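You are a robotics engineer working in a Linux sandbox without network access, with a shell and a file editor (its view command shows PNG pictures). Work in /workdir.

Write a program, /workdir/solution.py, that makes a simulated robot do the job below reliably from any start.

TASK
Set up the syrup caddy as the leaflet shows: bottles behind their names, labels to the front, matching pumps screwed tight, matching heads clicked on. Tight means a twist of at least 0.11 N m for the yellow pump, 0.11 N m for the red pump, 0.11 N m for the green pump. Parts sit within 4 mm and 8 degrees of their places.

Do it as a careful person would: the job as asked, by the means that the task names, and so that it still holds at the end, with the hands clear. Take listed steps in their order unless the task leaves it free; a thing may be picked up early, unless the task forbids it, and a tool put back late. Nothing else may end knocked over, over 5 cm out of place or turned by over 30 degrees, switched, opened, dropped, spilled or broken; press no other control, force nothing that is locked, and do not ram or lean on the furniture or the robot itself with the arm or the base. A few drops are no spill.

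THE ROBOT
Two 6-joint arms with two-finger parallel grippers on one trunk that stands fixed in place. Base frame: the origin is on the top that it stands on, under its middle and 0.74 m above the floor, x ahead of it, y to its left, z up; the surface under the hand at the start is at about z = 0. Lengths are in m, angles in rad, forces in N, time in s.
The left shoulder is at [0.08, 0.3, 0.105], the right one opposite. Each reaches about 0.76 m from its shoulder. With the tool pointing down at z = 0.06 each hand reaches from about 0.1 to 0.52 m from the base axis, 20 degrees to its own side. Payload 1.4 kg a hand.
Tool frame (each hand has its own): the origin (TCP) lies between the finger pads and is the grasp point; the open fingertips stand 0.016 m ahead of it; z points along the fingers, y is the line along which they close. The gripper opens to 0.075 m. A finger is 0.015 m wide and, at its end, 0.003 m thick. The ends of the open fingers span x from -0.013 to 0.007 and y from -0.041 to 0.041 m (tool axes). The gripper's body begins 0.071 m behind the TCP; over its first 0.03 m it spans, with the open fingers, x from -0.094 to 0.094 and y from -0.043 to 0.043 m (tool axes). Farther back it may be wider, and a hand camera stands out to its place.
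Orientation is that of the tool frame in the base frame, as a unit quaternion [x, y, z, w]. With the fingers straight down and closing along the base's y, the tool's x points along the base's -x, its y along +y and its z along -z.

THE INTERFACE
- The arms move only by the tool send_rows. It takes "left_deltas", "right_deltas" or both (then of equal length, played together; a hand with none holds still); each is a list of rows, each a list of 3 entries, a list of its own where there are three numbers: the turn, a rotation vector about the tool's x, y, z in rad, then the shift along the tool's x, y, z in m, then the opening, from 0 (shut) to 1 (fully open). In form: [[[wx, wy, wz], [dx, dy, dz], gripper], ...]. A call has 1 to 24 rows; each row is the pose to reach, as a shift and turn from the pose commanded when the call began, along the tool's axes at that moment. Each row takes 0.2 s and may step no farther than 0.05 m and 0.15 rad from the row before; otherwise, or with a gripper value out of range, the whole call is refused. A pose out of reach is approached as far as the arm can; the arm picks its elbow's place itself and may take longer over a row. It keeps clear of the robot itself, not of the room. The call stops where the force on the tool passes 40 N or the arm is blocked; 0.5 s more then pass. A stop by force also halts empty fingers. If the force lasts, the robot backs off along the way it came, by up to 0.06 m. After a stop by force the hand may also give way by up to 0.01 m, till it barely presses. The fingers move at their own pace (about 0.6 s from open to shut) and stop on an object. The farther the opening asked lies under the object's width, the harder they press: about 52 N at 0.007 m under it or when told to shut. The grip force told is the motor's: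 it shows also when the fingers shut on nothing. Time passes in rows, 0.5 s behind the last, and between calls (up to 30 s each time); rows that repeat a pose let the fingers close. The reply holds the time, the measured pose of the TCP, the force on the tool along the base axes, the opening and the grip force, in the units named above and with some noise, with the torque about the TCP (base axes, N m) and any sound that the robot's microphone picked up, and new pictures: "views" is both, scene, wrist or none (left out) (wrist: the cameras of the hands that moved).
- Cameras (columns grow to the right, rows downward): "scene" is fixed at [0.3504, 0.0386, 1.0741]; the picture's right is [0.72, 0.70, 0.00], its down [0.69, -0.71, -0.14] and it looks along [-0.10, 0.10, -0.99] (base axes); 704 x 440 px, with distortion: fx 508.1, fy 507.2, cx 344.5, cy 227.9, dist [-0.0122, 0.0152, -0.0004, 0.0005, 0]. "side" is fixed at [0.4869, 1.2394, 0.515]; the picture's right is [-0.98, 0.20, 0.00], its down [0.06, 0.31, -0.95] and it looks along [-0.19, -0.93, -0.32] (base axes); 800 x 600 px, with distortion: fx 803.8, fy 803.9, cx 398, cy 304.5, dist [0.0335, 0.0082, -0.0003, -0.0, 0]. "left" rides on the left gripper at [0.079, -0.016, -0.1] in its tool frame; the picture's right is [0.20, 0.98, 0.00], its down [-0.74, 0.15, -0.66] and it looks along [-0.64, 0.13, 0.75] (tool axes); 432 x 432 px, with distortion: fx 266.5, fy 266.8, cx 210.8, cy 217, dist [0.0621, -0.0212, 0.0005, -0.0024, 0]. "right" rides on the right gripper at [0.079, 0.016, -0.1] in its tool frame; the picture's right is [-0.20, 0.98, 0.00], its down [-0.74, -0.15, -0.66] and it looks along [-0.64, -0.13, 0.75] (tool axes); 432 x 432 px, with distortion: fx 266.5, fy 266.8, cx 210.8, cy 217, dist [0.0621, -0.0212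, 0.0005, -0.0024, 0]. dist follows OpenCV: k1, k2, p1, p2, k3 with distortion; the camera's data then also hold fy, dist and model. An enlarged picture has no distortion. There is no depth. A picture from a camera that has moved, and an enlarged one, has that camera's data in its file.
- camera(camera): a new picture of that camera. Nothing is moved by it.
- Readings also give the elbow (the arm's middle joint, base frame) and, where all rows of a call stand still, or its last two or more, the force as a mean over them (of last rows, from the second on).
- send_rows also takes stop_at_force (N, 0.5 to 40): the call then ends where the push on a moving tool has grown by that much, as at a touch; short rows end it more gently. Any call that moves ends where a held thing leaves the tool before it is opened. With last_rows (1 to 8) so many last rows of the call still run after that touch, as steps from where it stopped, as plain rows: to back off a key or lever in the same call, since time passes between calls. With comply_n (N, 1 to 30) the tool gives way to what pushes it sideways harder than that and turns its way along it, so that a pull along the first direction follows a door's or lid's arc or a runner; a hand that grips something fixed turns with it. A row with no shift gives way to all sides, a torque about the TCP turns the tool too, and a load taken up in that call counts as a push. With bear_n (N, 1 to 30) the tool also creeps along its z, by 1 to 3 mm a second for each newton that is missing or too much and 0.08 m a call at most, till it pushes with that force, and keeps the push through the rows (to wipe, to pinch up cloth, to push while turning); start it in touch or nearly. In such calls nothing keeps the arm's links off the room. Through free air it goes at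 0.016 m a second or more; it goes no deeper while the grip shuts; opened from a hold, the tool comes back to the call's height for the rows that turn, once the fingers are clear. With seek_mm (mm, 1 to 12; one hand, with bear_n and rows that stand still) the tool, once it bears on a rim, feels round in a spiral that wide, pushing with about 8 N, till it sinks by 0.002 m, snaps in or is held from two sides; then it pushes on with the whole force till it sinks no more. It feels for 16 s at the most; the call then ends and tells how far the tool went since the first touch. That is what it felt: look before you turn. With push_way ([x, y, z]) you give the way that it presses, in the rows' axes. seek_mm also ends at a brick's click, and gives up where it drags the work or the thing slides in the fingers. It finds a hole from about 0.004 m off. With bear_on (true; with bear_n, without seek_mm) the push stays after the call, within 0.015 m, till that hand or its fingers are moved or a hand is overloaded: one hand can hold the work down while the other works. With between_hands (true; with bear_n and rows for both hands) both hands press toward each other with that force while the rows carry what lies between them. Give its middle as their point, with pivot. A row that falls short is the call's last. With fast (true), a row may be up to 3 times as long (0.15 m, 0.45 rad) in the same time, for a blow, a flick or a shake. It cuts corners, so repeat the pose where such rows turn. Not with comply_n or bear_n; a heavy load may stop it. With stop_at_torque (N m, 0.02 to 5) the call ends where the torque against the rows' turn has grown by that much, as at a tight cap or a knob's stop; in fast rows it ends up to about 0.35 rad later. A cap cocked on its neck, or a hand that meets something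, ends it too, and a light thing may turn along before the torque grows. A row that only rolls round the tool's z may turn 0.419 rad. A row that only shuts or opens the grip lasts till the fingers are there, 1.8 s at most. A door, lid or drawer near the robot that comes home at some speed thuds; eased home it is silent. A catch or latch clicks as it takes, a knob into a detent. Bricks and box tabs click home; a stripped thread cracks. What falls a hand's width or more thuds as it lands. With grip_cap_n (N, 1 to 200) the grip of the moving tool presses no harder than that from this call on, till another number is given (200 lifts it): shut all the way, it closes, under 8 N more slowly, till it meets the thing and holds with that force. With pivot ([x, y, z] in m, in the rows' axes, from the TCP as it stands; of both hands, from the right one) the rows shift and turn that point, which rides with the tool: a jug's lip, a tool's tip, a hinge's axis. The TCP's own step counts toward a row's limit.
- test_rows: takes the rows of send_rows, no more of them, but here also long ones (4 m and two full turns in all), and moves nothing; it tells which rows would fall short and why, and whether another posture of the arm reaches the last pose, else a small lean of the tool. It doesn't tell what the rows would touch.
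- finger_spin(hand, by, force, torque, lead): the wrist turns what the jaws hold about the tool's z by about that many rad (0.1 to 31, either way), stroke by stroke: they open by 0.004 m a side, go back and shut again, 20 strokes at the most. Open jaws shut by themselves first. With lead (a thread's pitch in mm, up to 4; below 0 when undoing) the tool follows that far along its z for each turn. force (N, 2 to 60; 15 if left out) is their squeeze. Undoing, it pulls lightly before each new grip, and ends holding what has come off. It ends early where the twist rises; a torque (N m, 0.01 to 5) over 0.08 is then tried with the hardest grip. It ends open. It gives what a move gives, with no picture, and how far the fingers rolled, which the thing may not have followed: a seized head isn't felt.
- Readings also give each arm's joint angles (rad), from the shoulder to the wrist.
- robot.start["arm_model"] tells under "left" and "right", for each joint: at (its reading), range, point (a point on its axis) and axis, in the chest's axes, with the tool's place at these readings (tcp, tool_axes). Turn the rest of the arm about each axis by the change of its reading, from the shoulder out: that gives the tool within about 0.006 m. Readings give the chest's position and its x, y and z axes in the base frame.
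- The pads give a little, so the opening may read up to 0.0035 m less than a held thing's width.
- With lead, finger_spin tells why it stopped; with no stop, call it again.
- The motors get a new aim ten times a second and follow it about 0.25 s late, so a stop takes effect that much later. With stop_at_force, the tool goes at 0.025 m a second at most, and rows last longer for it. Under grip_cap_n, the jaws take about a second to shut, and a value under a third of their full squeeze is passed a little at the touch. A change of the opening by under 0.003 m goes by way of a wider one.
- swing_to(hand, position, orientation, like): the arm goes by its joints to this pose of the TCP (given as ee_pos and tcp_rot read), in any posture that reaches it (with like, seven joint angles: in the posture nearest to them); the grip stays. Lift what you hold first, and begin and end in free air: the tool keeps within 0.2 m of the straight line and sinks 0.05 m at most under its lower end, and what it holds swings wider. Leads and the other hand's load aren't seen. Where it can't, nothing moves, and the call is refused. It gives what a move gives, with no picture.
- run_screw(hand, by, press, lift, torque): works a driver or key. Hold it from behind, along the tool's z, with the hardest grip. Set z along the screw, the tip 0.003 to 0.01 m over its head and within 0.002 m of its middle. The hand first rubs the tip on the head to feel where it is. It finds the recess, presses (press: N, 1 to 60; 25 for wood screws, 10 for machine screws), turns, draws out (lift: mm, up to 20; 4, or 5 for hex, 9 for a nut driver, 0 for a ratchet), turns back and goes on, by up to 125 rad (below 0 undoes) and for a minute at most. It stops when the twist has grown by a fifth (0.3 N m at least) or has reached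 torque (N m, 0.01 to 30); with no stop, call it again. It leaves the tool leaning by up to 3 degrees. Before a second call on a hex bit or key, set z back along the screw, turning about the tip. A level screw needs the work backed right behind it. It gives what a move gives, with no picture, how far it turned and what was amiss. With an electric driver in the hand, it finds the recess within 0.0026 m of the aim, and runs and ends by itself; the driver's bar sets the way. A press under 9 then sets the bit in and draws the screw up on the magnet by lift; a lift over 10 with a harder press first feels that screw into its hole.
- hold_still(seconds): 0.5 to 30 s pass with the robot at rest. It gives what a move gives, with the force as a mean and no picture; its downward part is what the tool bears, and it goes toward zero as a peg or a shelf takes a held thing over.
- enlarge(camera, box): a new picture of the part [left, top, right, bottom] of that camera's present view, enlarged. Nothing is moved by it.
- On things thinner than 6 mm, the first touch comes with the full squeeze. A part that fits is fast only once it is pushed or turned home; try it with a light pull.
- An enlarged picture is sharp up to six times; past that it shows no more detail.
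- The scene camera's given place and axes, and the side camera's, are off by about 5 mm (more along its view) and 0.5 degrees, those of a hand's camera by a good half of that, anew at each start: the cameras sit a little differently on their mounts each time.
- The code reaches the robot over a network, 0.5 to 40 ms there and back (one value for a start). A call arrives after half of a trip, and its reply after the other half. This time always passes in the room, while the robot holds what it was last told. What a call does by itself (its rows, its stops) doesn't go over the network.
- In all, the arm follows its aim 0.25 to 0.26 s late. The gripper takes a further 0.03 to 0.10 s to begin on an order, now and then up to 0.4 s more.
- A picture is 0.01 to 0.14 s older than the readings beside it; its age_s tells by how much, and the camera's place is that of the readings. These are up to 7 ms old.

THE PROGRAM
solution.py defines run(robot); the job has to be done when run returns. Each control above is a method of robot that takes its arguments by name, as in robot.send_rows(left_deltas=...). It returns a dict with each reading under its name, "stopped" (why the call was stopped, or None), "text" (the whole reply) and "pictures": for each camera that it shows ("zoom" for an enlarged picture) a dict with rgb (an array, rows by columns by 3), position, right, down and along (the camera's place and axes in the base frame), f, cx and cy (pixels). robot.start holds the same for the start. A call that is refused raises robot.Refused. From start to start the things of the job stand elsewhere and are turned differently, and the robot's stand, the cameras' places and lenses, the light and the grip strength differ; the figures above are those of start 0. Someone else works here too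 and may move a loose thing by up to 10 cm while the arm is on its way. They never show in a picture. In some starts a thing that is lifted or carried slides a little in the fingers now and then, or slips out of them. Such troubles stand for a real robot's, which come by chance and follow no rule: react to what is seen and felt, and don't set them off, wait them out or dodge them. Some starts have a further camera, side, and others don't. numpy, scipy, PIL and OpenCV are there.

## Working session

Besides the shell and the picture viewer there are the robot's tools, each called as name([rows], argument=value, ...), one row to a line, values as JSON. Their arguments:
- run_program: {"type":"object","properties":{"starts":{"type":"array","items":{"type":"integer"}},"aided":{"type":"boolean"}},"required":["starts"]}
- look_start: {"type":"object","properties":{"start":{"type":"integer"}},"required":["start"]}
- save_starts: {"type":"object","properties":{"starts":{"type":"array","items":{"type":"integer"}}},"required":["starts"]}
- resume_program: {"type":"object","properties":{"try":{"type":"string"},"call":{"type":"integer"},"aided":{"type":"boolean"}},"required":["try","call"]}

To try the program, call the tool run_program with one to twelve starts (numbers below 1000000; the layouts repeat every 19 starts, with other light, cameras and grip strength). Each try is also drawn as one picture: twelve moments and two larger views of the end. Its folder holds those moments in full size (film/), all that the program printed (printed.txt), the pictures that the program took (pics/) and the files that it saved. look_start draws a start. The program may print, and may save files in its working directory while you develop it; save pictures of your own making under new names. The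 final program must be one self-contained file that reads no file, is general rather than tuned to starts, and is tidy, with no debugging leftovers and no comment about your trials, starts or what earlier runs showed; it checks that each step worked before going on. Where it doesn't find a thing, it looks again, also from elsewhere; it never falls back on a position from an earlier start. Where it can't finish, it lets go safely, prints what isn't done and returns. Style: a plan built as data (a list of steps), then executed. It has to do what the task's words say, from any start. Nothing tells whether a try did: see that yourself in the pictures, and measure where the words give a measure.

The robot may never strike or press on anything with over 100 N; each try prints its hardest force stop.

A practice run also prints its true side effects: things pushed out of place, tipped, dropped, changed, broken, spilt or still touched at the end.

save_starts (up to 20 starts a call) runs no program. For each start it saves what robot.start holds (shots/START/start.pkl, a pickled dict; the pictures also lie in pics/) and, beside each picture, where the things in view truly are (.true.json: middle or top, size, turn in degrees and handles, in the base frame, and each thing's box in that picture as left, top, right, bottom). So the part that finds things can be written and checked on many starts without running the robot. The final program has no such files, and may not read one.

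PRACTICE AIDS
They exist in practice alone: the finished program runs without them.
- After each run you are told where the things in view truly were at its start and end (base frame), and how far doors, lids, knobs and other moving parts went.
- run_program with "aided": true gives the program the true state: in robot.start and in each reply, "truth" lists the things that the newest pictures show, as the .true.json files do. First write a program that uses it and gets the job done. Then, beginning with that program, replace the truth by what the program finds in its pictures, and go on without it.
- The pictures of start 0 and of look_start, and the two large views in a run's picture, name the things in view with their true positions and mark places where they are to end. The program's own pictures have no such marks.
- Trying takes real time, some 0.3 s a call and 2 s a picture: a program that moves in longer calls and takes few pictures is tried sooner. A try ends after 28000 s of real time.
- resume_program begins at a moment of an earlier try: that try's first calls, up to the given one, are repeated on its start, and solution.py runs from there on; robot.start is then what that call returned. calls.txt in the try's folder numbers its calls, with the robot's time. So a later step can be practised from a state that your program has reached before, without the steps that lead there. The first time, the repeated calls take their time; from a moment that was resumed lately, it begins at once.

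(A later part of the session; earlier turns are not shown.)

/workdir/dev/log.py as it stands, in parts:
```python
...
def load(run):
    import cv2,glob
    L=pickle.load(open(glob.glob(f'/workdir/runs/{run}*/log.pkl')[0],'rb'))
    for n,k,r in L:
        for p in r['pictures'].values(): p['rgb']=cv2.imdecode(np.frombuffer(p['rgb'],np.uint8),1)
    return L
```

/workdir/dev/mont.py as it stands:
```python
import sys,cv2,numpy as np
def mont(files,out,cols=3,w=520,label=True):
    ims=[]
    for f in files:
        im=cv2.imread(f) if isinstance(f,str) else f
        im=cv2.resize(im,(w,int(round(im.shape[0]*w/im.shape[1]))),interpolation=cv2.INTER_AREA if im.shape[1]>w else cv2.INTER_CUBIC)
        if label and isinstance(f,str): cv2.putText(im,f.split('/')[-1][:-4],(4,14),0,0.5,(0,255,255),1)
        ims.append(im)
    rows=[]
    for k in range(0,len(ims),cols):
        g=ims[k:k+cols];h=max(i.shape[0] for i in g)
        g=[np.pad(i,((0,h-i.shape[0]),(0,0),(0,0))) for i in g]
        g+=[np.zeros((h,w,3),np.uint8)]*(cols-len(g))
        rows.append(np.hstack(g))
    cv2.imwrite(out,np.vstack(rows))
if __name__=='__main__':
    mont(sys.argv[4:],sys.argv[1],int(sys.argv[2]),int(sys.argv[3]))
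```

```bash
cd /workdir/dev; cat src/40_arm.py src/50_paths.py; cat log.py harness.py r2.py r8.py r51.py | head -150
```

```text
# ---------------------------------------------------------------- the arms

SHOULDERS = {'left': (0.06, 0.3, 0.105), 'right': (0.06, -0.3, 0.105)}
JOINT_AXES = (2, 1, 1, 1, 0, 2)
JOINT_PLACES = ((0, 0, 0), (0.02, 0, 0), (0, 0, 0.264), (0.245, 0, 0.06), (0, 0, -0.074), (0, 0, 0))
JOINT_ZEROS = np.array([0, 0, 90, 90, 0, 0]) * DEG
LOWEST = np.array([-2.58, -1.535, 0.42, -1.535, -1.535, -2.059])
HIGHEST = np.array([2.58, 2.059, 3.054, 1.535, 1.535, 2.059])
TOOL = pose(np.diag([-1.0, 1.0, -1.0]), (-0.044, 0, -0.1663))
FULL_OPENING = 0.075
FULL_SQUEEZE = 200
STICKING = np.array([0.18, 0.55, 0.45, 0.22, 0.32, 0.18]) * DEG
SAGGING = np.array([0.15, 0.4, 0.4, 0.3, 0.3, 0.15]) * DEG
STIFFNESS = np.array([80, 80, 80, 10, 10, 10.0])
JOINT_OFFSETS = np.array([0.6, 0.8, 0.8, 3.0, 3.0, 3.5]) * DEG
JOINT_PLAY = np.array([0.15, 0.15, 0.15, 0.25, 0.25, 0.25]) * DEG
# The robot keeps these points of a hand (its body, its camera) so far from the cores of the two arm bases and the post.
GUARDED = np.array([(-0.018, 0, -0.077), (0.079, 0, -0.1)])
CORES = np.array([(0.06, 0.3, 0), (0.06, -0.3, 0), (0, 0, 0)])[:, None]
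CORE_SIZES = np.array([(0, 0.021, 0.075), (0, 0.021, 0.075), (0, 0, 0.13)])[:, None]
KEPT_OFF = np.array([(0.133, 0.09), (0.133, 0.09), (0.125, 0.095)])


def link_frames(shoulder, q):
    """The frames of the six links and of the tool, for one posture or many."""
    frames = [shoulder]
    for joint, (axis, at) in enumerate(zip(JOINT_AXES, JOINT_PLACES)):
        frames.append(frames[-1] @ pose(rot(axis, q[..., joint] - JOINT_ZEROS[joint]), at))
    return frames[1:] + [frames[-1] @ TOOL]


def solve_joints(shoulder, tool):
    """The posture with the elbow up that puts the tool there; not a number where it is too far."""
    wrist = inv(shoulder) @ tool @ inv(TOOL)
    x, y, z = np.moveaxis(wrist[..., :3, 3], -1, 0)
    heading = np.arctan2(y, x)
    R = rot(2, -heading) @ wrist[..., :3, :3]
    pitch = np.arctan2(R[..., 0, 2], R[..., 2, 2])
    out, up = np.hypot(x, y) - 0.02 + 0.074 * np.sin(pitch), z + 0.074 * np.cos(pitch)
    upper, fore = 0.264, np.hypot(0.245, 0.06)
    cosine = (out ** 2 + up ** 2 - upper ** 2 - fore ** 2) / (2 * upper * fore)
    bend = np.where(abs(cosine) < 0.995, np.arccos(np.clip(cosine, -1, 1)), np.nan)
    lift = np.arctan2(out, up) - np.arctan2(fore * np.sin(bend), upper + fore * np.cos(bend))
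    elbow = bend + np.arctan2(0.06, 0.245)
    return np.stack([heading, lift, elbow, pitch + np.pi - lift - elbow, np.arcsin(np.clip(-R[..., 1, 2], -1, 1)),
                     np.arctan2(R[..., 1, 0], R[..., 1, 1])], -1)


def slack(q):
    """How far a posture keeps from the joints' ends."""
    return np.nan_to_num(np.minimum(q - LOWEST, HIGHEST - q).min(-1), nan=-1.0)


def tool_pose(p, yaw, tilt):
    """Fingers down, closing level and across the heading yaw, and tilted forward along it."""
    return pose(rot(2, yaw) @ rot(1, -np.asarray(tilt)) @ TOOL[:3, :3], p)


class Trouble(Exception):
    """A step can't go on as planned."""


class Lead:
    """How far each motor's aim has to lie beyond its joint: a sag that drifts, and friction along the way it turns."""

    def __init__(self):
        self.parts, self.way = np.c_[np.zeros(6), STICKING], np.zeros(6)
        self.P = np.c_[SAGGING, 0.3 * STICKING][:, :, None] ** 2 * np.eye(2)

    def ahead(self, step):
        self.way = np.where(abs(step) > 0.0005, np.sign(step), self.way)
        self.P[:, 0, 0] += SAGGING ** 2 * norm(step)
        return self.parts[:, 0] + self.parts[:, 1] * self.way

    def load(self):
        self.P[:, 0, 0] += (2 * SAGGING) ** 2

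    def learn(self, lead):
        H = np.c_[np.ones(6), self.way]
        PH = np.einsum('jab,jb->ja', self.P, H)
        gain = PH / ((PH * H).sum(1) + (0.12 * STICKING) ** 2 + (1 - abs(self.way)) * STICKING ** 2)[:, None]
        self.parts += gain * (lead - (self.parts * H).sum(1))[:, None]
        self.parts = np.clip(self.parts, np.c_[np.full(6, -0.05), 0.3 * STICKING], np.c_[np.full(6, 0.05), 2.5 * STICKING])
        self.P -= gain[:, :, None] * PH[:, None]
        self.P += np.c_[0.1 * SAGGING, 0.04 * STICKING][:, :, None] ** 2 * np.eye(2)


class Arm(Body):
    """One arm. As a body it is the true tool frame: the joint readings plus the errors learnt from pictures."""

    def __init__(self, robot, hand, belief):
        self.robot, self.hand, self.belief = robot, hand, belief
        self.home, self.side = shift(SHOULDERS[hand]), 1 if hand == 'left' else -1
        self.parent, self.errors, self.q = Body(self.home), np.zeros(12), None
        self.lead, self.asked, self.gap, self.heard, self.parked = Lead(), FULL_OPENING, None, '', False
        self.camera, self.fingers = Body(), Thing('fingers', parts=[])
        self.lens, self.refused = View(robot.start['pictures'][hand]), np.zeros((0, 4, 4))
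        self.foot = Thing('foot', local=shift(self.home[:3, 3] * [1, 1, 0]))
        belief.reset(self.parent, spread(6, 4, 0.5, 0.3))
        belief.reset(self, np.eye(12))
        self.read(robot.start)
        self.aim = self.nominal(self.q)
        self.mount = inv(self.aim) @ self.lens.told
        self.forget_errors()

    def forget_errors(self):
        self.belief.reset(self, np.diag(np.r_[JOINT_OFFSETS, JOINT_PLAY] ** 2))
        self.correct(-self.errors)
        self.belief.put(self.camera, self, self.mount, spread(2.5, 2.5, 0.35, 0.35))
        self.belief.put(self.fingers, self, np.eye(4), spread(0.2, 0.2, 0.3, 0.3))

    def frames(self, q):
        return link_frames(self.parent.at, q + self.errors[:6] + self.errors[6:])

    def joints(self, tool):
        return solve_joints(self.parent.at, tool) - self.errors[:6] - self.errors[6:]

    def eased(self, tools):
        """Postures for these poses, with the fingers tipped outward as far as the wrist needs it."""
        x, y, _ = (tools[:, :3, 3] - self.home[:3, 3]).T
        heading = rot(2, np.arctan2(y, x))[:, None]
        tipped = heading @ rot(1, -np.arange(0, 45) * DEG) @ np.swapaxes(heading, -1, -2) @ tools[:, None, :3, :3]
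        q = self.joints(pose(tipped, tools[:, None, :3, 3]))
        return q[np.arange(len(q)), (slack(q) > 0.03).argmax(1)]

    def nominal(self, q):
        return link_frames(self.home, q)[-1]

    def jacobian(self, q):
        *links, tool = self.frames(q)
        axes = np.array([frame[:3, axis] for frame, axis in zip(links, JOINT_AXES)])
        return np.c_[np.cross(axes, [tool[:3, 3] - frame[:3, 3] for frame in links]), axes].T

    def effect(self):
        return np.tile(self.jacobian(self.q), 2)

    def correct(self, error):
        self.errors = self.errors + error
        self.local = link_frames(np.eye(4), self.q + self.errors[:6] + self.errors[6:])[-1]

    def links(self, q=None):
        frames = self.frames(self.q if q is None else q)
        return [Thing(kind, local=frames[k]) for kind, k in (('upper arm', 1), ('forearm', 2), ('wrist', 3), ('hand', 6))]

    def read(self, reply):
        """Take over the readings of a reply."""
        a = reply[f'{self.hand}_joint angles']
        q = np.array([-self.side * a[0], a[1], a[3], a[4], self.side * (a[5] - np.pi / 2), self.side * a[6]])
        finer = solve_joints(self.home, pose(self.nominal(q)[:3, :3], reply[f'{self.hand}_ee_pos']))
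        q = finer if abs(finer - q).max() < 0.02 else q
        if self.q is not None:
            kept = np.exp(-norm(q - self.q) / 0.8)
            self.errors[6:] *= kept
            self.belief.fade(self.belief.rows[self][6:], kept, np.diag((1 - kept ** 2) * JOINT_PLAY ** 2))
        self.q, self.reply = q, reply
        self.correct(0)
        if reply[f'{self.hand}_opening'] != self.gap:
            self.gap = reply[f'{self.hand}_opening']
            self.fingers.parts = fingers(self.gap)

    def rows(self, aims):
        return [[Rotation.from_matrix(step[:3, :3]).as_rotvec().tolist(), step[:3, 3].tolist(),
                 float(np.clip(self.asked / FULL_OPENING, 0, 1))] for step in inv(self.aim) @ aims]

    def send(self, aims, **options):
        """One call with these motor poses as its rows."""
        trail = np.vstack([self.aim[None], aims])
        self.read(self.robot.send_rows(**{f'{self.hand}_deltas': self.rows(aims)}, **options))
        self.aim = self.nominal(self.q) if self.reply['stopped'] else aims[-1]
        self.heard += ' '.join(line for line in self.reply['text'].split('\n') if line.startswith('heard'))
        if 'out of reach' in self.reply['text']:
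            reached = norm(trail[:, :3, 3] - self.nominal(self.q)[:3, 3], axis=1).argmin()
            self.rest(trail[:max(reached, 1)])
            if len(aims) > 1:
                self.refused = np.vstack([self.refused, trail[reached + 1:reached + 2]])
                raise Trouble(f'the {self.hand} arm fell short of a pose')
        return self.reply

    def guard_gap(self, q, leeway=0.0):
        """About how far these postures are from those that the robot forbids, or has refused before."""
        points = place(self.nominal(q), GUARDED)[:, None]
        gaps = (norm(np.maximum(abs(points - CORES) - CORE_SIZES, 0), axis=-1) - KEPT_OFF).min((1, 2)) + leeway
        return np.minimum(gaps, norm(points - place(self.refused, GUARDED), axis=-1).max(-1).min(-1, initial=1) - 0.008)

    def allows(self, tool):
        """Whether the robot would let the hand take this pose, and one a little worse."""
        around = self.joints(pose(p=rot(2, np.arange(8) * np.pi / 4) @ [0.003, 0, 0]) @ tool)
        gaps = np.nan_to_num(self.guard_gap(around), nan=1.0)
        rows = {f'{self.hand}_deltas': self.rows(self.nominal(np.nan_to_num(around[[gaps.argmin()]])))}
        return gaps.min() > 0.05 or 'no clear posture' not in self.robot.test_rows(**rows)['text']

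    def rest(self, trail):
        """Set the aim anew, where the hand is or else back along its trail, after a call that has left it unknown."""
        here = self.nominal(np.clip(self.q + self.lead.parts[:, 0], LOWEST + 0.01, HIGHEST - 0.01))
        self.lead.way = np.zeros(6)
        for aim in [here, *trail[::-1]]:
            try:
                self.read(self.robot.swing_to(hand=self.hand, position=aim[:3, 3].tolist(),
                                              orientation=Rotation.from_matrix(aim[:3, :3]).as_quat().tolist()))
            except self.robot.Refused:
                continue
            self.aim = aim
            return

    def grip(self, opening, squeeze=FULL_SQUEEZE):
        self.asked = opening
        self.lead.load()
        self.send(self.aim[None], grip_cap_n=squeeze)

    def pace(self, path, step):
        """Postures along a path, a row's length apart, with a gentle start and end."""
        tools = self.nominal(path)
        turns = Rotation.from_matrix(tools[1:, :3, :3] @ np.swapaxes(tools[:-1, :3, :3], 1, 2)).magnitude()
        lengths = np.maximum(norm(np.diff(tools[:, :3, 3], axis=0), axis=1) / step, turns / min(0.11, 6 * step))
        passed = np.r_[0, np.cumsum(np.maximum(lengths, abs(np.diff(path, axis=0)).max(1) / 0.16) + 1e-9)]
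        count = int(passed[-1] + 2) if passed[-1] > 0.5 else 1
        speeds = np.minimum(1, np.minimum(np.arange(count) + 0.7, count - np.arange(count) - 0.3) / 1.2)
        marks = np.cumsum(speeds) / speeds.sum() * passed[-1]
        return np.stack([np.interp(marks, passed, path[:, joint]) for joint in range(6)], -1)

    def follow(self, path, step=0.03, free=True, **options):
        """Move through these postures, leading each joint by its sag and by its friction."""
        corners = np.vstack([self.q, path])
        if not np.isfinite(corners).all():
            raise Trouble(f'the {self.hand} arm does not reach that far')
        path = np.vstack([corners[:1]] + [np.linspace(a, b, int(abs(b - a).max() / 0.03) + 2)[1:]
                                          for a, b in zip(corners, corners[1:])])
        before, aims, self.heard, self.parked = self.q, [self.aim], '', False
        for q in self.pace(path, step):
            command, before = np.clip(q + self.lead.ahead(q - before), LOWEST + 0.002, HIGHEST - 0.002), q
            aims.extend(between(aims[-1], self.nominal(command), 0.048, 0.145))
        aims = np.array(aims[1:] + aims[-1:] * 4)
        for first in range(0, len(aims), 24):
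            if self.send(aims[first:first + 24], **options)['stopped']:
                raise Trouble(f'the {self.hand} arm was stopped: {self.reply["stopped"]}')
        if free:
            self.lead.learn(command - self.q)

    def straining(self, q, force):
        """The posture to ask for so that the tool, held at q, pushes straight down with this force."""
        return q - force * self.jacobian(q)[2] / STIFFNESS

    def settle(self, goal, within=0.0006, body=None):
        """Creep up on a pose of the tool, or of what it holds."""
        body = body or self
        for _ in range(4):
            miss = twist(body.at, goal)
            if max(norm(miss[:3]), 0.05 * norm(miss[3:])) < within:
                break
            self.follow(self.joints(goal @ inv(body.at) @ self.at)[None])


# ---------------------------------------------------------------- keeping clear, and finding paths

def beads(*lines):
    """Spheres (x, y, z, radius; mm) strung along lines, each given by its two ends and their number."""
    return np.vstack([np.linspace(a, b, count) for a, b, count in lines]) * MM


FINGER_BEADS = beads(((5, 1.5, 14.5, 1.5), (2, 5, -22, 5), 6), ((-5, 1.5, 14.5, 1.5), (-35, 4, -22, 4), 6),
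                     ((-1, 8, -32, 8), (-4, 13, -48, 13), 2), ((-42, 5, -32, 6), (-84, 10, -54, 9), 4),
                     ((-14, 4, -8, 4), (-32, 11, -46, 11), 3))
LINK_BEADS = {
    1: beads(((0, 0, 0.0, 46), (0, 0, 264, 46), 5)),
    2: beads(((40, 0, 60, 42), (245, 0, 60, 42), 5)),
    3: beads(((0, 0, 0, 42), (0, 0, -74, 38), 3), ((40, 0, -74, 36), (72, 0, -74, 37), 2)),
    6: beads(*[((x, -48, -71, 16), (x, 48, -71, 16), 5) for x in (-80, -55, -30, -4)],
             ((-44, 0, -112, 33), (-44, 0, -140, 33), 2), ((-80, 0, -100, 20), (-80, 0, -110, 20), 1),
             ((0, 0, -122, 14), (60, 0, -110, 20), 4)),
}
CAMERA_BEAD = beads(((0, 0, -8, 24), (0, 0, -8, 24), 1))
LOAD_BEADS = {
    'bottle': beads(*[((x, y, 8, 8), (x, y, 83, 8), 6) for x in (-17.5, 0, 17.5) for y in (-17.5, 0, 17.5) if x or y],
                    ((0, 0, 108, 17), (0, 0, 108, 17), 1)),
    'pump': beads(((0, 0, -89, 3), (0, 0, -26, 3), 10), ((0, 0, -15, 8), (0, 0, -7, 8), 2),
                  *[((x, y, 6, 6), (x, y, 14, 6), 2) for x, y in ((-11, 0), (11, 0), (0, -11), (0, 11))]),
    'head': beads(((0, 0, 11, 11), (0, 0, 11, 11), 1), ((0, -16, 16, 4), (0, -32, 16, 4), 3)),
}
FAR = 0.05
FLATTEST = 100 * DEG


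class Room:
    """What one arm, with its opening and its load, has to keep clear of; floor is a height that the hand stays above.

    leeway lets the hand come nearer to the robot's own body, where the robot is then asked whether it allows that.
    """

    def __init__(self, arm, things, opening, load=None, hold=None, floor=0.0, leeway=0.0):
        self.arm, self.floor, self.leeway = arm, floor, leeway
        self.things = [(inv(thing.at), thing.solids()) for thing in things]
        jaw = FINGER_BEADS + [0, opening / 2, 0, 0]
        hand = [LINK_BEADS[6], jaw, jaw * [1, -1, 1, 1], self.carried(arm.camera.local, CAMERA_BEAD)]
        if load is not None:
            hand.append(self.carried(hold, LOAD_BEADS[load.kind]))
        self.beads = {**LINK_BEADS, 6: np.vstack(hand)}
        self.radii = np.concatenate([spheres[:, 3] for spheres in self.beads.values()])

    @staticmethod
    def carried(at, spheres):
        return np.c_[place(at, spheres[:, :3]), spheres[:, 3]]

    def clearance(self, q):
        """The least gap, up to FAR, in each of these postures; below zero also where the joints can't do it."""
        gaps, able = np.full(len(q), -1.0), (slack(q) > 0) & (q[:, 1:4].sum(1) > FLATTEST)
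        if not able.any():
            return gaps
        frames = self.arm.frames(q[able])
        centres = np.concatenate([place(frames[k], spheres[:, :3]) for k, spheres in self.beads.items()], 1)
        points, radii = centres.reshape(-1, 3), np.tile(self.radii, len(centres))
        hand = len(self.beads[6])
        free = points[:, 2] - radii
        free.reshape(len(centres), -1)[:, -hand:] -= self.floor
        for back, solids in self.things:
            local = place(back, points)
            for solid in solids:
                near = np.flatnonzero((abs(local - solid.centre) < solid.half + 0.046 + FAR).all(1))
                if len(near):
                    free[near] = np.minimum(free[near], solid.distance(local[near]) - radii[near])
        own = place(inv(frames[1]), centres[:, -hand:])
        own[..., 2] -= np.clip(own[..., 2], 0, 0.264)
        body = norm(own, axis=-1) - self.radii[-hand:] - 0.05
        overhead = place(inv(frames[0]), frames[4][:, None, :3, 3])[..., 0]
        free = np.c_[free.reshape(len(centres), -1), 3 * body, 3 * (overhead - 0.035), self.arm.guard_gap(q[able], self.leeway)]
        gaps[able] = np.minimum(free.min(1), FAR)
        return gaps


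def find_path(room, start, goal, postures, bounds, scale, margin, rounds, rises=()):
    """Postures along a clear way between two points of some space, or None.

    postures turns points into joint angles; scale turns their differences into metres, roughly.
    Where the straight way is blocked, each of the rises is tried at both ends, and then random ways.
    """
    ends = np.array([start, goal])
    given = np.maximum(room.clearance(postures(ends)), -0.02) - 0.001
    random = np.random.default_rng(0)

    def line(a, b):
        return np.linspace(a, b, int(norm((b - a) * scale) / 0.008) + 2)

    def clear(a, b):
        """The part of the line from a toward b that is clear."""
        points = line(a, b)
        needed = np.minimum((given + 0.3 * np.maximum(norm((points[:, None] - ends) * scale, axis=-1) - 0.01, 0)).min(1), margin)
        for first in range(0, len(points), 24):
            bad = np.flatnonzero(room.clearance(postures(points[first:first + 24])) < needed[first:first + 24])
            if len(bad):
                return points[:first + bad[0]], False
        return points, True

    def grow(tree, toward):
        nearest = min(tree, key=lambda branch: norm((branch[-1] - toward) * scale))
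        points, whole = clear(nearest[-1], toward)
        if len(points) > 2 or whole:
            tree.append(nearest + [points[-1] if whole else points[int(0.8 * (len(points) - 1))]])
        return whole

    trees = [[start]], [[goal]]
    met = grow(trees[0], goal) and grow(trees[1], goal)
    for rise in rises:
        met = met or grow(trees[0], start + rise) and grow(trees[1], goal + rise) and grow(trees[0], goal + rise)
    for turn in range(rounds):
        if met:
            break
        mine, other = trees[turn % 2], trees[1 - turn % 2]
        count, wild = len(mine), random.uniform(*bounds)
        grow(mine, ends[turn % 2] + (wild - ends[turn % 2]) * random.choice([0.15, 0.4, 1, 1]))
        met = len(mine) > count and grow(other, mine[-1][-1])
    if not met:
        return None
    way = trees[0][-1] + trees[1][-1][-2::-1]
    for _ in range(40 * (len(way) > 3)):
        points = np.vstack([line(a, b)[:-1] for a, b in zip(way, way[1:])] + [goal])
        legs = np.concatenate([np.full(len(line(a, b)) - 1, k) for k, (a, b) in enumerate(zip(way, way[1:]))] + [[len(way) - 2]])
        i, j = np.sort(random.integers(0, len(points), 2))
        if legs[i] < legs[j] and clear(points[i], points[j])[1]:
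            way = way[:legs[i] + 1] + [points[i], points[j]] + way[legs[j] + 1:]
    return postures(np.vstack([line(a, b) for a, b in zip(way, way[1:])]))


def joint_path(room, start, goal, margin, rounds=400):
    """A way from one posture to another."""
    low, high = np.minimum(start, goal), np.maximum(start, goal)
    bounds = (np.minimum(low, [low[0] - 0.4, -0.9, 0.7, 0.2, -0.3, low[5] - 0.5]),
              np.maximum(high, [high[0] + 0.4, 0.6, 1.9, 1.5, 0.3, high[5] + 0.5]))
    return find_path(room, start, goal, lambda q: q, bounds, np.array([0.35, 0.35, 0.35, 0.25, 0.17, 0.12]), margin, rounds)


def load_path(room, thing, hold, start, goal, margin, rounds=400):
    """A way for a held thing. An upright bottle stays so; its points are heading, reach, height and twist."""
    arm, foot = room.arm, room.arm.home[:3, 3] * [1, 1, 0]
    ends = arm.joints(np.array([start, goal]) @ inv(hold))
    if slack(ends[1]) < 0 or np.isnan(ends).any():
        return None
    if thing.stance != 'bottle':
        return joint_path(room, *ends, margin, rounds)

    def postures(points):
        heading, reach, height, turn = points.T
        spots = foot + np.c_[reach * np.cos(heading), reach * np.sin(heading), height]
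        return arm.joints(upright(spots, heading + turn - across) @ inv(hold))

    def point(at):
        x, y, z = at[:3, 3] - foot
        return np.array([np.arctan2(y, x), np.hypot(x, y), z, wrap(yaw_of(at) + across - np.arctan2(y, x))])

    across = np.arctan2(-hold[1, 0], hold[1, 1])
    ends = np.array([point(start), point(goal)])
    low, high = ends.min(0), ends.max(0)
    bounds = [low[0] - 0.4, 0.14, low[2], -2.0], [high[0] + 0.4, high[1] + 0.06, 0.24, 2.0]
    rises = np.outer([0.03, 0.1, 0.14, 0.17], [0, 0, 1, 0])
    return find_path(room, *ends, postures, bounds, np.array([0.35, 1, 1, 0.12]), margin, rounds, rises)
import pickle,numpy as np
np.set_printoptions(precision=2,suppress=True,linewidth=170)
class Log:
    def __init__(s,robot): s.r=robot;s.L=[('start',{},s.strip(robot.start))];s.Refused=robot.Refused;s.start=robot.start;s.n=0;s.tag=None
    def strip(s,r):
        import cv2
        r=dict(r)
        r['pictures']={c:{k:(cv2.imencode('.png',v)[1].tobytes() if k=='rgb' else v) for k,v in p.items()} for c,p in r.get('pictures',{}).items()}
        return r
    def __getattr__(s,n):
        def f(**k):
            r=getattr(s.r,n)(**k);s.L.append((n,dict(k,tag=s.tag),s.strip(r)));return r
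        return f
    def save(s): pickle.dump(s.L,open('log.pkl','wb'))
def load(run):
    import cv2,glob
    L=pickle.load(open(glob.glob(f'/workdir/runs/{run}*/log.pkl')[0],'rb'))
    for n,k,r in L:
        for p in r['pictures'].values(): p['rgb']=cv2.imdecode(np.frombuffer(p['rgb'],np.uint8),1)
    return L
def truth_things(tr):
    out={}
    for t in tr:
        n=t['name'];c=np.array(t['centre'],float);y=t['yaw']*DEG
        col=[v for k,v in dict(vanilla='yellow',cherry='red',mint='green',yellow='yellow',red='red',green='green').items() if k in n]
        col=col[0] if col else None
        kind=n.split()[-1]
        if kind not in('leaflet','caddy','bottle','pump','head','stand'): continue
        if kind=='leaflet': T=upright(c,y)@pose(rot(0,-30*DEG),(0,-.093,-c[2]))
        else: T=upright(c,y)@shift({'caddy':(0,0,-.018),'bottle':(0,0,-.062),'pump':(0,0,.023),'head':(0,.012,-.011),'stand':(0,0,-.056)}[kind])
        th=Thing(kind,col,T);th.tilt=t.get('tilt');out[th.name]=th
    return out
def sh(t): return np.r_[t[:3]*1000,t[3:]/DEG].round(1)
def seed(W,tr):
    for t in truth_things(tr).values(): W.add(t,spread(2,0.3,0.2,1.5) if t.kind!='pump' else spread(2,.6,1,.01))
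class Fake:
    def __init__(s,st): s.start=st
import traceback,re
LINES=[]
def say(*a): LINES.append(' '.join(str(x) for x in a))
def ab(n): return ''.join(w[0] for w in n.split())
_look=World.look;_fit=Fit.__init__;FITS=[]
def fit_(s,*a,**k): _fit(s,*a,**k);FITS.append(s)
Fit.__init__=fit_
def look_(W,arm,watched=(),focus=None):
    c=arm.at;n=len(W.robot.L);FITS.clear();was=[t.local for t in watched];s=_look(W,arm,watched,focus);tr=truth_things(W.robot.L[n][2].get('truth') or [])
    w=[]
    for t,b in zip(watched,was):
        f=[f for f in FITS if list(f.support)==[t.name]]
        w.append('%s[%s] d%s'%(ab(t.name),' '.join('%.2f'%x.merit for x in f),sh(twist(b,t.local)))+(' e%s'%sh(twist(tr[t.name].at,t.at))[[0,1,2,5]] if t.name in tr else ''))
    say('  #%d'%(len(W.robot.L)-1),sh(twist(c,arm.at))[:3],' '.join('%s%.0f'%(ab(n),100*v) for n,v in FITS[0].support.items()),'|',' '.join(w));return s
World.look=look_
def attempt(words,act,*a):
    n=lambda:len(WORLD[0].robot.L)
    say('STEP',words,n())
    try: act(*a)
    except Exception as e:
        print(f'Could not {words}: {e}.',n());say('TROUBLE',e)
        if not isinstance(e,(Trouble,WORLD[0].robot.Refused)): print(traceback.format_exc()[-500:])
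        return False
    return True
WORLD=[];_init=World.__init__;_run=run
def init_(s,r): WORLD.append(s);_init(s,r)
World.__init__=init_
def run(robot):
    R=Log(robot)
    try: _run(R)
    except Exception: print(traceback.format_exc()[-600:])
    finally:
        tr=truth_things(robot.camera(camera='scene').get('truth') or [])
        if 'caddy' in tr:
            c=inv(tr['caddy'].at);say('END',' '.join('%s%s'%(ab(n),sh(twist(np.eye(4),c@t.at))[[0,1,2,5]]) for n,t in tr.items() if t.colour))
        R.save();open('say.txt','w').write(re.sub(r'(?<=\[) +| +(?= )|(?<=\d)\.(?=[ \]])','','\n'.join(LINES)))
_run8=run
class Again:
    def __init__(s,r):
        s.r=r;s.start=dict(r.start,pictures={c:r.camera(camera=c)['pictures'][c] for c in('scene','left','right')})
    def __getattr__(s,n): return getattr(s.r,n)
_execute=execute
def execute(W,plan):
    W.lost['green bottle']=np.array([.35,.08,0])
    return _execute(W,[s for s in plan if s.stage in (0,1,2,4)])
def run(robot): _run8(Again(robot))
from replay import *
np.set_printoptions(precision=0,suppress=True,linewidth=170)
def until(run,stop,src=None):
    L=load(run);G={'__name__':'x'};exec(compile(open(src or glob.glob(f'/workdir/runs/{run}*/solution.py')[0]).read(),'sol','exec'),G)
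    R=Replay(L,stop);W=G['World'](G['Log'](R))
    try: G['execute'](W,*([G['PLAN']] if 'attempt' in G else []))
    except End: pass
    return G,W,L
if __name__=='__main__':
    G,W,L=until('022_start51',25);globals().update({k:v for k,v in G.items() if k[:2]!='__'});np.set_printoptions(precision=0)
    a=W.arms[1];tr=truth_things(L[0][2]['truth']);print(sh(twist(tr['leaflet'].at,W.things['leaflet'].at)),[t for t in L[0][2]['truth'] if 'leaflet' in t['name']])
    print([(i,L[i][0],list(L[i][1])[0]) for i in range(22,28)],a.q/DEG)
    room=Room(a,[W.things['leaflet']],.075);r2=W.room(a,.075)
    for w,d,g in L[26][1]['right_deltas'][:14]:
        T=a.aim@pose(Rotation.from_rotvec(w).as_matrix(),d);q=solve_joints(a.home,T);print(T[:3,3]*1e3,q/DEG,room.clearance(q[None])*1e3,r2.clearance(q[None])*1e3)
    print(L[26][2]['right_force'],L[26][2]['right_wrist_torque'])
```

```bash
cd /workdir/dev; cat replay.py; cat > q1.py <<'E'
from log import *
L=load('040_start165')
for i in range(586,597):
    n,k,r=L[i]
    print(i,n,r.get('left_ee_pos'),r.get('left_opening'),r.get('stopped'))
    if n=='send_rows' and i>=591:
        print(r['text'][:600])
        print(np.array([x[1] for x in k['left_deltas']]).round(3).tolist())
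E
python3 q1.py; grep -v "^ label\|^ stroke\|^ fingers\|^ print" ../runs/040_start139/say.txt | cut -c1-220 | awk '/stand the yellow/{f=1} f' | grep -v "^ #" | head -70
```

```text
"""replay RUN look-numbers...: runs the run's own solution.py against its log and draws the looks"""
import sys,pickle,glob,cv2,numpy as np,os
from log import load
from mont import mont
class End(BaseException): pass
class Replay:
    class Refused(Exception): pass
    def __init__(s,L,stop): s.L,s.i,s.start,s.stop=L,0,L[0][2],stop
    def __getattr__(s,n):
        def f(**k):
            s.i+=1
            if s.i>min(s.stop,len(s.L)-1): raise End
            if s.L[s.i][0]!=n: print('DIVERGED at',s.i,n,s.L[s.i][0]);raise End
            return s.L[s.i][2]
        return f
def draw(G,fit,view,k=2):
    im=cv2.resize(view.rgb[:,:,::-1],None,fx=k,fy=k,interpolation=cv2.INTER_CUBIC)
    im=(255*(im/255.)**0.7).astype(np.uint8)
    for fit,b in [(f,b) for f in fit for b in f.batches]:
        if b['view'] is not view: continue
        u=view.pixels(fit.camera,b['points']);ok=(b['like']>0.35)&(abs(b['miss'])<3*b['noise'])
        for p,o in zip(u,ok): cv2.circle(im,tuple(((p+.5)*k-.5).round().astype(int)),2,(255,255,0) if o else (255,0,255),-1)
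    return im
def replay(run,wanted,hook=None,src=None,stop=None):
    L=load(run);G={'__name__':'x'};exec(compile(open(src or glob.glob(f'/workdir/runs/{run}*/solution.py')[0]).read(),'sol','exec'),G)
    G['Log'].save=lambda s:None;R=Replay(L,stop or max(wanted)+1);ims=[];fits=[]
    F=G['Fit'];init=F.__init__
    def init2(s,views,*a,**k): init(s,views,*a,**k);s.views=views;fits.append(s)
    F.__init__=init2;obs=G['World'].look
    def obs2(W,arm,*a,**k):
        fits.clear();r=obs(W,arm,*a,**k)
        if R.i in wanted:
            shown=[fits[0]]+[max([f for f in fits if list(f.support)==[t.name]],key=lambda f:f.merit+.07*(f.reach==.05)) for t in (a[0] if a else [])]
            for v in fits[0].views[-1 if os.environ.get('Z') else 0:]:
                im=draw(G,shown,v);cv2.putText(im,str(R.i),(8,40),0,1.2,(0,255,255),2);ims.append(im)
            if hook: hook(G,W,R,shown,arm.camera,fits[0].views)
        return r
    G['World'].look=obs2;cwd=os.getcwd();os.makedirs('/tmp/rp',exist_ok=True);os.chdir('/tmp/rp')
    try: G['run'](R)
    except End: pass
    os.chdir(cwd);return ims
def show(G,W,R,fits,eye,views):
    tr=G['truth_things'](R.L[R.i][2].get('truth') or [])
    print(R.i,'err',(np.array([a.errors[:6]+a.errors[6:] for a in W.arms if a.camera is eye])*57.3).round(1))
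    for n,t in tr.items():
        if n in W.things and n!='leaflet' and any(n in f.support for f in fits): print('    ',n,G['sh'](G['twist'](t.at,W.things[n].at)))
if __name__=='__main__':
    ims=replay(sys.argv[1],[int(a) for a in sys.argv[2:]],show)
    if ims: mont(ims,'/workdir/dev/m.png',min(len(ims),4 if len(ims)>6 else 3 if len(ims)>4 else 2),400 if len(ims)>6 else 520 if len(ims)>4 else 600)
586 enlarge None None None
587 send_rows [0.12, 0.0947, 0.0266] 0.0437 None
588 send_rows [0.1196, 0.0951, 0.0257] 0.023 None
589 send_rows [0.1196, 0.0954, 0.0391] 0.023 None
590 camera None None None
591 enlarge None None None
592 send_rows [0.2029, -0.0589, 0.3041] 0.0173 stopped in row 16 (left hand): the held thing left the tool; the commanded pose is now the measured one
t: 878.9
left_ee_pos: [0.2029, -0.0589, 0.3041]
left_tcp_rot: [0.154, 0.855, -0.379, 0.319]
left_force: [0.5, -0.4, 2.2]
left_wrist_torque: [0.07, 0.01, -0.02]
left_opening: 0.0173
left_finger_force: 0.1
left_joint angles: [1.152, -0.23, 0.0, 1.662, 0.675, 1.658, 0.744]
left_elbow: [0.044, 0.3371, 0.3619]
right_ee_pos: [0.3552, -0.2406, 0.3751]
right_tcp_rot: [-0.084, 0.907, 0.041, 0.41]
right_force: [-0.9, -0.3, -1.0]
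right_wrist_torque: [-0.03, 0.01, 0.0]
right_opening: 0.075
right_finger_force: 0.0
right_joint angles: [0.199, -0.094, 0.0, 0.997, 1.391, 1.576, 0.012]
right_elbow: [0.0549, -0
[[-0.013, -0.008, -0.006], [-0.031, -0.019, -0.019], [-0.048, -0.029, -0.034], [-0.065, -0.039, -0.05], [-0.08, -0.047, -0.067], [-0.094, -0.055, -0.086], [-0.107, -0.062, -0.105], [-0.119, -0.068, -0.126], [-0.13, -0.073, -0.148], [-0.14, -0.078, -0.17], [-0.148, -0.081, -0.193], [-0.155, -0.083, -0.217], [-0.161, -0.085, -0.241], [-0.166, -0.086, -0.265], [-0.168, -0.085, -0.278], [-0.163, -0.087, -0.24], [-0.157, -0.085, -0.217], [-0.15, -0.082, -0.193], [-0.143, -0.078, -0.17], [-0.134, -0.074, -0.148], [-0.124, -0.068, -0.126], [-0.113, -0.061, -0.106], [-0.102, -0.054, -0.087], [-0.09, -0.046, -0.069]]
593 send_rows [0.2021, -0.0585, 0.301] 0.0354 None
t: 879.9
left_ee_pos: [0.2021, -0.0585, 0.301]
left_tcp_rot: [0.156, 0.856, -0.377, 0.318]
left_force: [-0.2, -1.7, 1.7]
left_mean force: [0.24, -0.44, 1.19]
left_wrist_torque: [0.03, 0.0, 0.0]
left_opening: 0.0354
left_finger_force: 0.0
left_joint angles: [1.154, -0.229, 0.0, 1.669, 0.675, 1.66, 0.744]
left_elbow: [0.044, 0.3371, 0.3619]
right_ee_pos: [0.3553, -0.2407, 0.3751]
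right_tcp_rot: [-0.084, 0.907, 0.041, 0.41]
right_force: [0.2, 0.0, 0.5]
right_mean force: [-0.02, -0.25, 0.05]
right_wrist_torque: [-0.01, -0.01, 0.03]
right_opening: 0.075
right_finger_force: 0.1
right_joint angles: [
[[0.0, 0.0, 0.0]]
594 send_rows [-0.0536, 0.1388, 0.3587] 0.075 None
t: 884.8
left_ee_pos: [-0.0536, 0.1388, 0.3587]
left_tcp_rot: [0.799, 0.418, -0.387, 0.195]
left_force: [0.0, -1.2, -1.2]
left_mean force: [0.0, -0.57, -0.39]
left_wrist_torque: [-0.03, -0.01, 0.03]
left_opening: 0.075
left_finger_force: 0.0
left_joint angles: [2.168, -0.501, 0.0, 1.351, 1.398, 1.552, 0.0]
left_elbow: [0.1201, 0.3882, 0.3371]
right_ee_pos: [0.3553, -0.2406, 0.3751]
right_tcp_rot: [-0.084, 0.907, 0.041, 0.41]
right_force: [0.2, -0.3, 0.3]
right_mean force: [0.12, -0.13, 0.15]
right_wrist_torque: [-0.03, -0.01, -0.01]
right_opening: 0.075
right_finger_force: 0.1
right_joint angl
[[0.007, -0.012, -0.014], [0.018, -0.03, -0.032], [0.03, -0.047, -0.051], [0.042, -0.061, -0.072], [0.054, -0.073, -0.094], [0.066, -0.083, -0.118], [0.076, -0.09, -0.142], [0.086, -0.095, -0.166], [0.094, -0.097, -0.191], [0.104, -0.094, -0.21], [0.116, -0.086, -0.224], [0.127, -0.077, -0.237], [0.136, -0.068, -0.25], [0.144, -0.057, -0.262], [0.151, -0.046, -0.273], [0.156, -0.034, -0.284], [0.159, -0.027, -0.29], [0.159, -0.027, -0.29], [0.159, -0.027, -0.29], [0.159, -0.027, -0.29], [0.159, -0.027, -0.29]]
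595 camera None None None
596 enlarge None None None
STEP stand the yellow bottle behind its name 338
TROUBLE the left arm was stopped: stopped in row 1 (left hand): the held thing left the tool; the commanded pose is now the measured one
STEP free the left hand 358
STEP free the right hand 360
STEP look the table over 360
 search leaflet leaflet 0.81 [431 19 0];
 out of place green pump 0.3
 out of place green pump 0.3
 search yellow bottle bottle 0.24 [507 384 0]; lying b 0.68 [444 401 24];
 search green pump pump 0.32 green bottle [476 313 117];
 search green pump pump 0.32 green bottle [476 313 117];
 search yellow bottle bottle 0.23 [444 379 0]; lying b 0.84 [444 401 25];
 search green pump pump 0.76 stand [331 83 112];
STEP stand the red bottle behind its name 387
STEP stand the green bottle behind its name 418
STEP stand the yellow bottle behind its name 452
TROUBLE there is no clear way for the hand
STEP free the left hand 505
STEP free the right hand 506
STEP look the table over 506
 search leaflet leaflet 0.81 [431 19 0];
 out of place green pump 0.28
 out of place green pump 0.28
 search yellow bottle bottle 0.81 [202 -189 0];
 search green pump
 search green pump
 search yellow bottle bottle 0.81 [199 -191 -0]; lying b 0.35 [230 -214 25];
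 search green pump pump 0.92 stand [332 80 112]; lying p 0.56 [389 -1 17];
STEP stand the yellow bottle behind its name 544
TROUBLE no hand can take the yellow bottle to its place
STEP free the left hand 765
STEP free the right hand 765
STEP look the table over 766
 search leaflet leaflet 0.84 [429 17 0];
 out of place green pump 0.36
 out of place green pump 0.36
 search green pump
 search green pump
 search green pump pump 0.84 stand [329 81 112]; lying p 0.38 [182 -39 17];
STEP stand the yellow bottle behind its name 790
TROUBLE no hand can take the yellow bottle to its place
STEP free the left hand 1066
STEP free the right hand 1066
STEP look the table over 1067
 search leaflet leaflet 0.84 [428 17 -0];
 out of place green pump 0.27
 out of place green pump 0.27
 search green pump
 search green pump
 search green pump pump 0.94 stand [331 80 112]; lying p 0.38 [186 -36 17];
STEP stand the yellow bottle behind its name 1091
STEP put the yellow pump into its bottle 1131
STEP screw the yellow pump tight 1161
STEP put the red pump into its bottle 1225
STEP screw the red pump tight 1252
STEP put the green pump into its bottle 1313
STEP screw the green pump tight 1345
STEP click the yellow head on 1409
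 press -0.6 heard: snap
STEP click the red head on 1445
 press -0.3 heard: snap
STEP click the green head on 1484
 press -1.4 heard: snap
STEP look the caddy over 1515
 search leaflet leaflet 0.84 [428 17 0];
STEP park the left arm 1526
STEP park the right arm 1526
```

View /workdir/runs/040_start139/film.png

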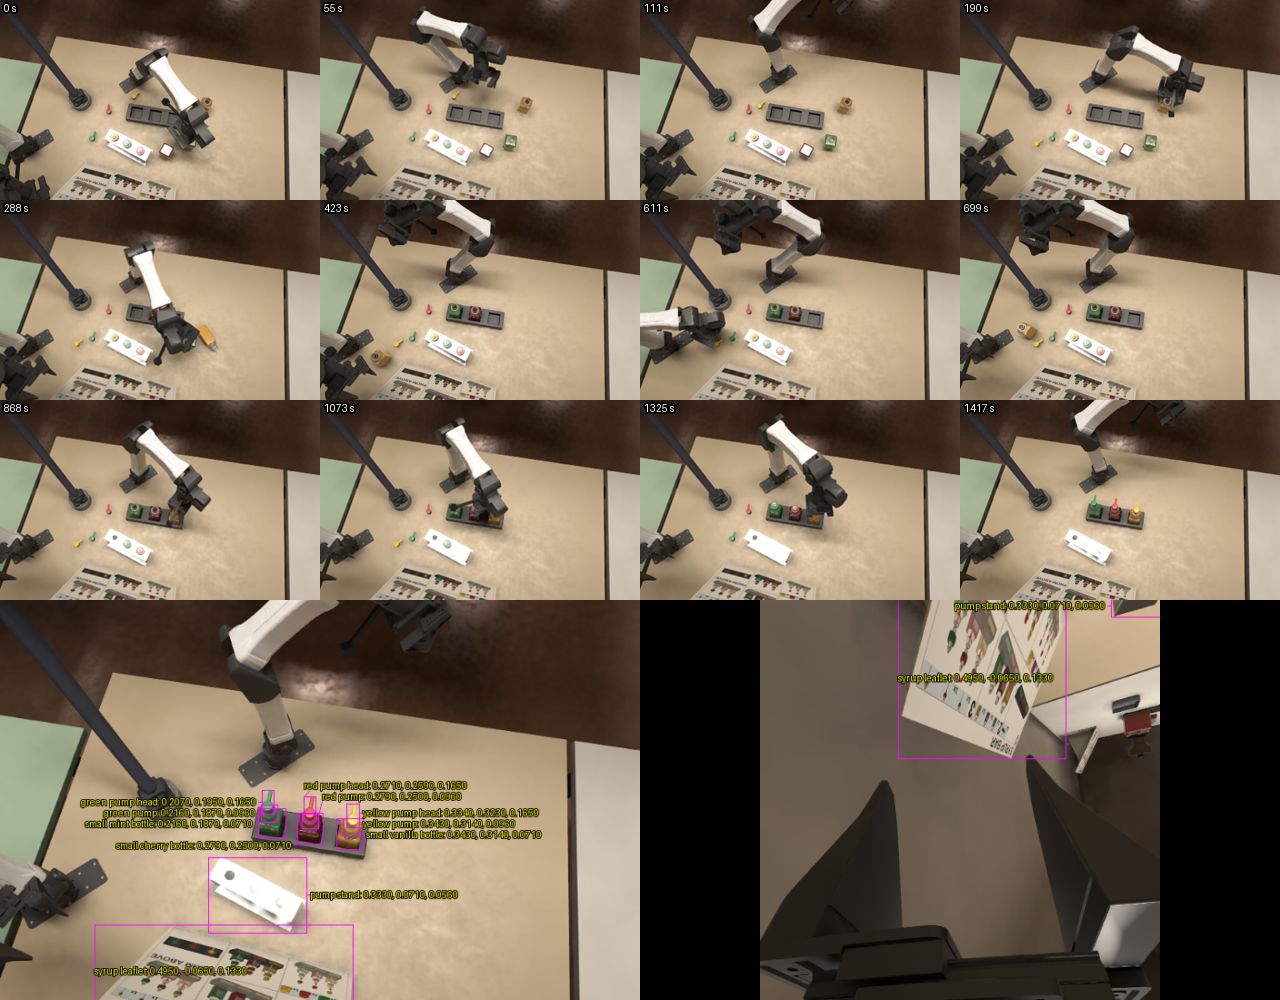

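```bash
cd /workdir/dev; grep -v "^ label\|^ stroke\|^ fingers\|^ print" ../runs/040_start139/say.txt | cut -c1-200 | awk '/stand the yellow bottle behind its name 452/{f=1} /put the yellow pump/{f=0} f' | grep "^STEP stand\|TROUB\|yb\[" | sed 's/^ \(#[0-9]*\).*| /\1 /' | head -70
cat > q2.py <<'E'
from log import *
L=load('040_start139')
for i in range(452,1131):
    n,k,r=L[i]
    if n=='send_rows' and 'grip_cap_n' in k:
        h='left' if 'left_deltas' in k else 'right'
        print(i,h,r[h+'_ee_pos'],r[h+'_opening'],r['t'])
E
python3 q2.py
```

```text
STEP stand the yellow bottle behind its name 452
#459 yb[0.90 0.80 0.91 0.91] d[-0 -0.2 0.1 0.1 0.1 0.2] e[-63.2 14.7 62.2 -115.2]
#462 yb[0.86 0.87 0.87 0.87] d[0.1 -0.1 0.2 -0.2 0.2 0.1] e[-63.1 14.6 62.4 -115 ]
#470 yb[0.89 0.89 0.89 0.60] d[0.7 -0.3 0.2 -0.4 -0.1 -0 ] e[-62.7 15.3 63.6 119.5]
#474 yb[0.91 0.91 0.92 0.92] d[0 -0 -0 -0 0 -0] e[-62.6 9.6 62.1 16.5]
#483 yb[0.84 0.90 0.90 0.92] d[-0.2 -1.4 0.3 -2.5 -0.1 0.2] e[-62.2 9.6 61.9 126.2]
#486 yb[0.81 0.86 0.76 0.75] d[0.3 0.1 -0.1 -0.1 0.2 0.1] e[-61.9 9.6 61.8 126 ]
#489 yb[0.64 0.73 0.75 0.76] d[-1.7 0.2 0.2 -3 -1.1 -1.2] e[-63.6 9.8 61.9 125 ]
#494 yb[0.85 0.91 0.75 0.91] d[-0.2 0 -0.1 -3.7 0.1 -1.7] e[-63.6 11.3 62.1 -39.5]
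#497 yb[0.84 0.82 0.83 0.85] d[0 -0.1 0.1 -0 0.1 -0.1] e[-0.6 8.5 1.7 0.8]
TROUBLE there is no clear way for the hand
STEP stand the yellow bottle behind its name 544
#547 yb[0.85 0.85 0.85 0.85] d[0.1 -0.7 0.1 -0.1 0 -1.6] e[-2.4 7.9 0 89.9]
#564 yb[0.84 0.86 0.86 0.87] d[-0.8 0.7 -0.1 -0 -0.1 -0.4] e[-3.2 8.6 -0.1 -0.5]
#567 yb[0.87 0.87 0.87] d[0 -0.1 0 -0 -0 0.1] e[-3.2 8.5 -0.1 -0.4]
#572 yb[0.84 0.84 0.84 0.70] d[-0.3 -0.1 -0.5 -0 0 -0 ] e[-1.9 8.3 0.9 -0.6]
#575 yb[0.82 0.81 0.82 0.74] d[-0 -0 -0.1 -0 -0.1 -0 ] e[-2.9 8.3 -0.1 -0.2]
#583 yb[0.82 0.84 0.69 0.83] d[0 -0.4 0 -0 0.1 -0.1] e[-3 9.6 0 -1.1]
#655 yb[0.83 0.85 0.84 0.70] d[-0.1 0 0 0 -0 -0 ] e[-3.1 9.6 0 -1.1]
#658 yb[0.87 0.86 0.86 0.86] d[-0 0.1 -0 -0 -0 -0.1] e[-3.1 9.6 -0 -1.2]
#664 yb[0.85 0.79 0.79 0.80] d[0.6 -0.7 -0.1 0.5 0.1 -0.4] e[-2 8 0.7 0.3]
#667 yb[0.87 0.87 0.80 0.69] d[0 -0 -0.1 0 -0 -0 ] e[-1.9 8.7 0.8 -0.7]
#672 yb[0.86 0.86 0.86 0.85] d[0.1 -0.4 0.1 -0.2 -0 0.3] e[-2.9 8.6 0.1 0.3]
#745 yb[0.83 0.83 0.83 0.83] d[-0.1 -0 0 -0 -0 -0 ] e[-2.9 8.6 0.1 0.3]
#748 yb[0.80 0.82 0.84] d[0 0 0 -0 -0 0] e[-2.9 8.6 0.1 0.3]
#754 yb[0.84 0.86 0.85 0.72] d[0.2 -0.1 -0.1 0.1 0 -0 ] e[-1.4 8 0.9 0.5]
#757 yb[0.87 0.86 0.86 0.66] d[0 0 -0.1 0 -0 -0 ] e[-3.6 9 0.6 -0.2]
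#764 yb[0.83 0.83 0.81 0.83] d[0.6 0.1 0 -0.1 0 -0 ] e[-2.4 9.1 0 -0 ]
TROUBLE no hand can take the yellow bottle to its place
STEP stand the yellow bottle behind its name 790
#868 yb[0.83 0.83 0.83] d[0 -0.1 -0 -0 -0.1 -0 ] e[-2.3 9 -0 0 ]
#871 yb[0.83 0.85 0.83 0.84] d[-0 -0 -0 -0 -0 0] e[-2.3 9 -0 0 ]
#878 yb[0.86 0.86 0.79 0.72] d[-0.3 -0.3 -0.2 0.2 -0 -0 ] e[-2.7 8.3 0.5 0.6]
#881 yb[0.86 0.86 0.69 0.72] d[0 -0 -0 0 -0 0] e[-2.3 7.8 0.7 0.1]
#888 yb[0.82 0.81 0.83 0.83] d[0.4 0.2 0.1 -0.2 -0 -0.2] e[-2.6 9.2 0.1 -0.2]
#960 yb[0.84 0.84 0.84 0.84] d[-0 -0.1 0 0 -0 -0 ] e[-2.6 9.1 0.1 -0.2]
#963 yb[0.85 0.85 0.84] d[0.1 0 0 -0 -0 0 ] e[-2.6 9.1 0.1 -0.2]
#968 yb[0.86 0.86 0.86 0.68] d[-0.6 -0.3 -0.3 0.2 -0 -0.1] e[-2.9 8.1 0.2 -0 ]
#971 yb[0.87 0.86 0.86 0.82] d[-0 0 -0.1 0 -0 0 ] e[-2.9 8.2 0.5 -0.1]
#978 yb[0.82 0.82 0.82 0.83] d[0.6 -0.4 0.1 -0.2 -0 0.1] e[-3.4 8.6 0.1 0.1]
#1048 yb[0.84 0.84 0.84 0.71] d[0 -0 0 0 -0 -0] e[-3.4 8.6 0.1 0.1]
#1051 yb[0.83 0.85 0.84 0.85] d[-0 -0 -0 -0 -0 0] e[-3.4 8.5 0 0.1]
#1057 yb[0.83 0.85 0.84 0.84] d[0.3 -0 -0.1 -0 0.1 -0 ] e[-2.9 8 0.8 0.2]
#1060 yb[0.84 0.81 0.85 0.72] d[0 0 -0 -0 -0 -0] e[-3.3 7.5 0.5 -0 ]
#1065 yb[0.86 0.85 0.85 0.85] d[0.4 -0.4 0.1 -0.1 -0.1 0.1] e[-2.6 8.6 0.1 0.1]
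TROUBLE no hand can take the yellow bottle to its place
STEP stand the yellow bottle behind its name 1091
#1101 yb[0.90 0.91 0.91 0.91] d[-0.1 -0.1 -0 0 0.1 0 ] e[-2.7 8.5 0 0.2]
#1104 yb[0.82 0.84 0.67 0.84] d[0.1 -0.2 -0.1 -0 0 0 ] e[-2.6 8.3 -0.1 0.2]
#1112 yb[0.47 0.87 0.84 0.62] d[2 -1.3 10.1 0.7 0.1 -0.2] e[-4.4 7.7 0.7 0.2]
#1116 yb[0.50 0.86 0.86 0.64] d[-1.4 0.6 4.6 -0.4 -1.2 0.2] e[-2.7 8.2 0.2 -0.3] c[0.77 0.57 0.57 0.78] d[0.1 -0 -0.1 -0.1 -0.1 -0.1] e[-2.1 9.3 -0.6 0.1]
#1122 yb[0.87 0.87 0.87 0.67] d[-0 0 -0 -0 0 0] e[-2.7 9.1 0 -0.1] c[0.79 0.64 0.49 0.84] d[-0.1 0.1 -0.1 -0 -0 -0 ] e[-2.3 9.4 -0.6 0 ]
#1130 yb[0.88 0.92 0.92 0.86] d[0.2 0.2 0.5 -0.3 -0 0.5] e[-2.9 10 -0.1 0.4]
467 left [0.5122, 0.3843, 0.0307] 0.0498 355.6
480 left [0.1104, -0.1183, 0.0373] 0.0678 376.6
492 left [0.1076, -0.1175, 0.0374] 0.0503 389.4
503 left [0.2059, -0.1991, 0.0792] 0.0683 408.2
569 right [0.1952, -0.1893, 0.077] 0.0498 490.6
580 right [0.0936, -0.1059, 0.0786] 0.0678 503.7
661 right [0.0923, -0.1063, 0.08] 0.0498 524.6
669 right [0.0924, -0.1054, 0.0801] 0.0678 531.5
751 right [0.0941, -0.1054, 0.0793] 0.0498 552.6
761 right [0.0942, -0.1047, 0.0795] 0.0678 562.5
875 right [0.0944, -0.1049, 0.0789] 0.0498 613.8
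885 right [0.0946, -0.1057, 0.0788] 0.0678 623.7
965 right [0.095, -0.1047, 0.0792] 0.0498 643.1
975 right [0.0954, -0.1054, 0.0789] 0.0678 653.1
1054 right [0.0941, -0.1053, 0.0791] 0.0498 674.2
1062 right [0.0934, -0.1055, 0.0794] 0.0678 681.0
1109 left [0.1146, -0.1151, 0.0795] 0.0498 732.6
1127 left [0.3413, 0.3163, 0.0987] 0.0678 761.9
```

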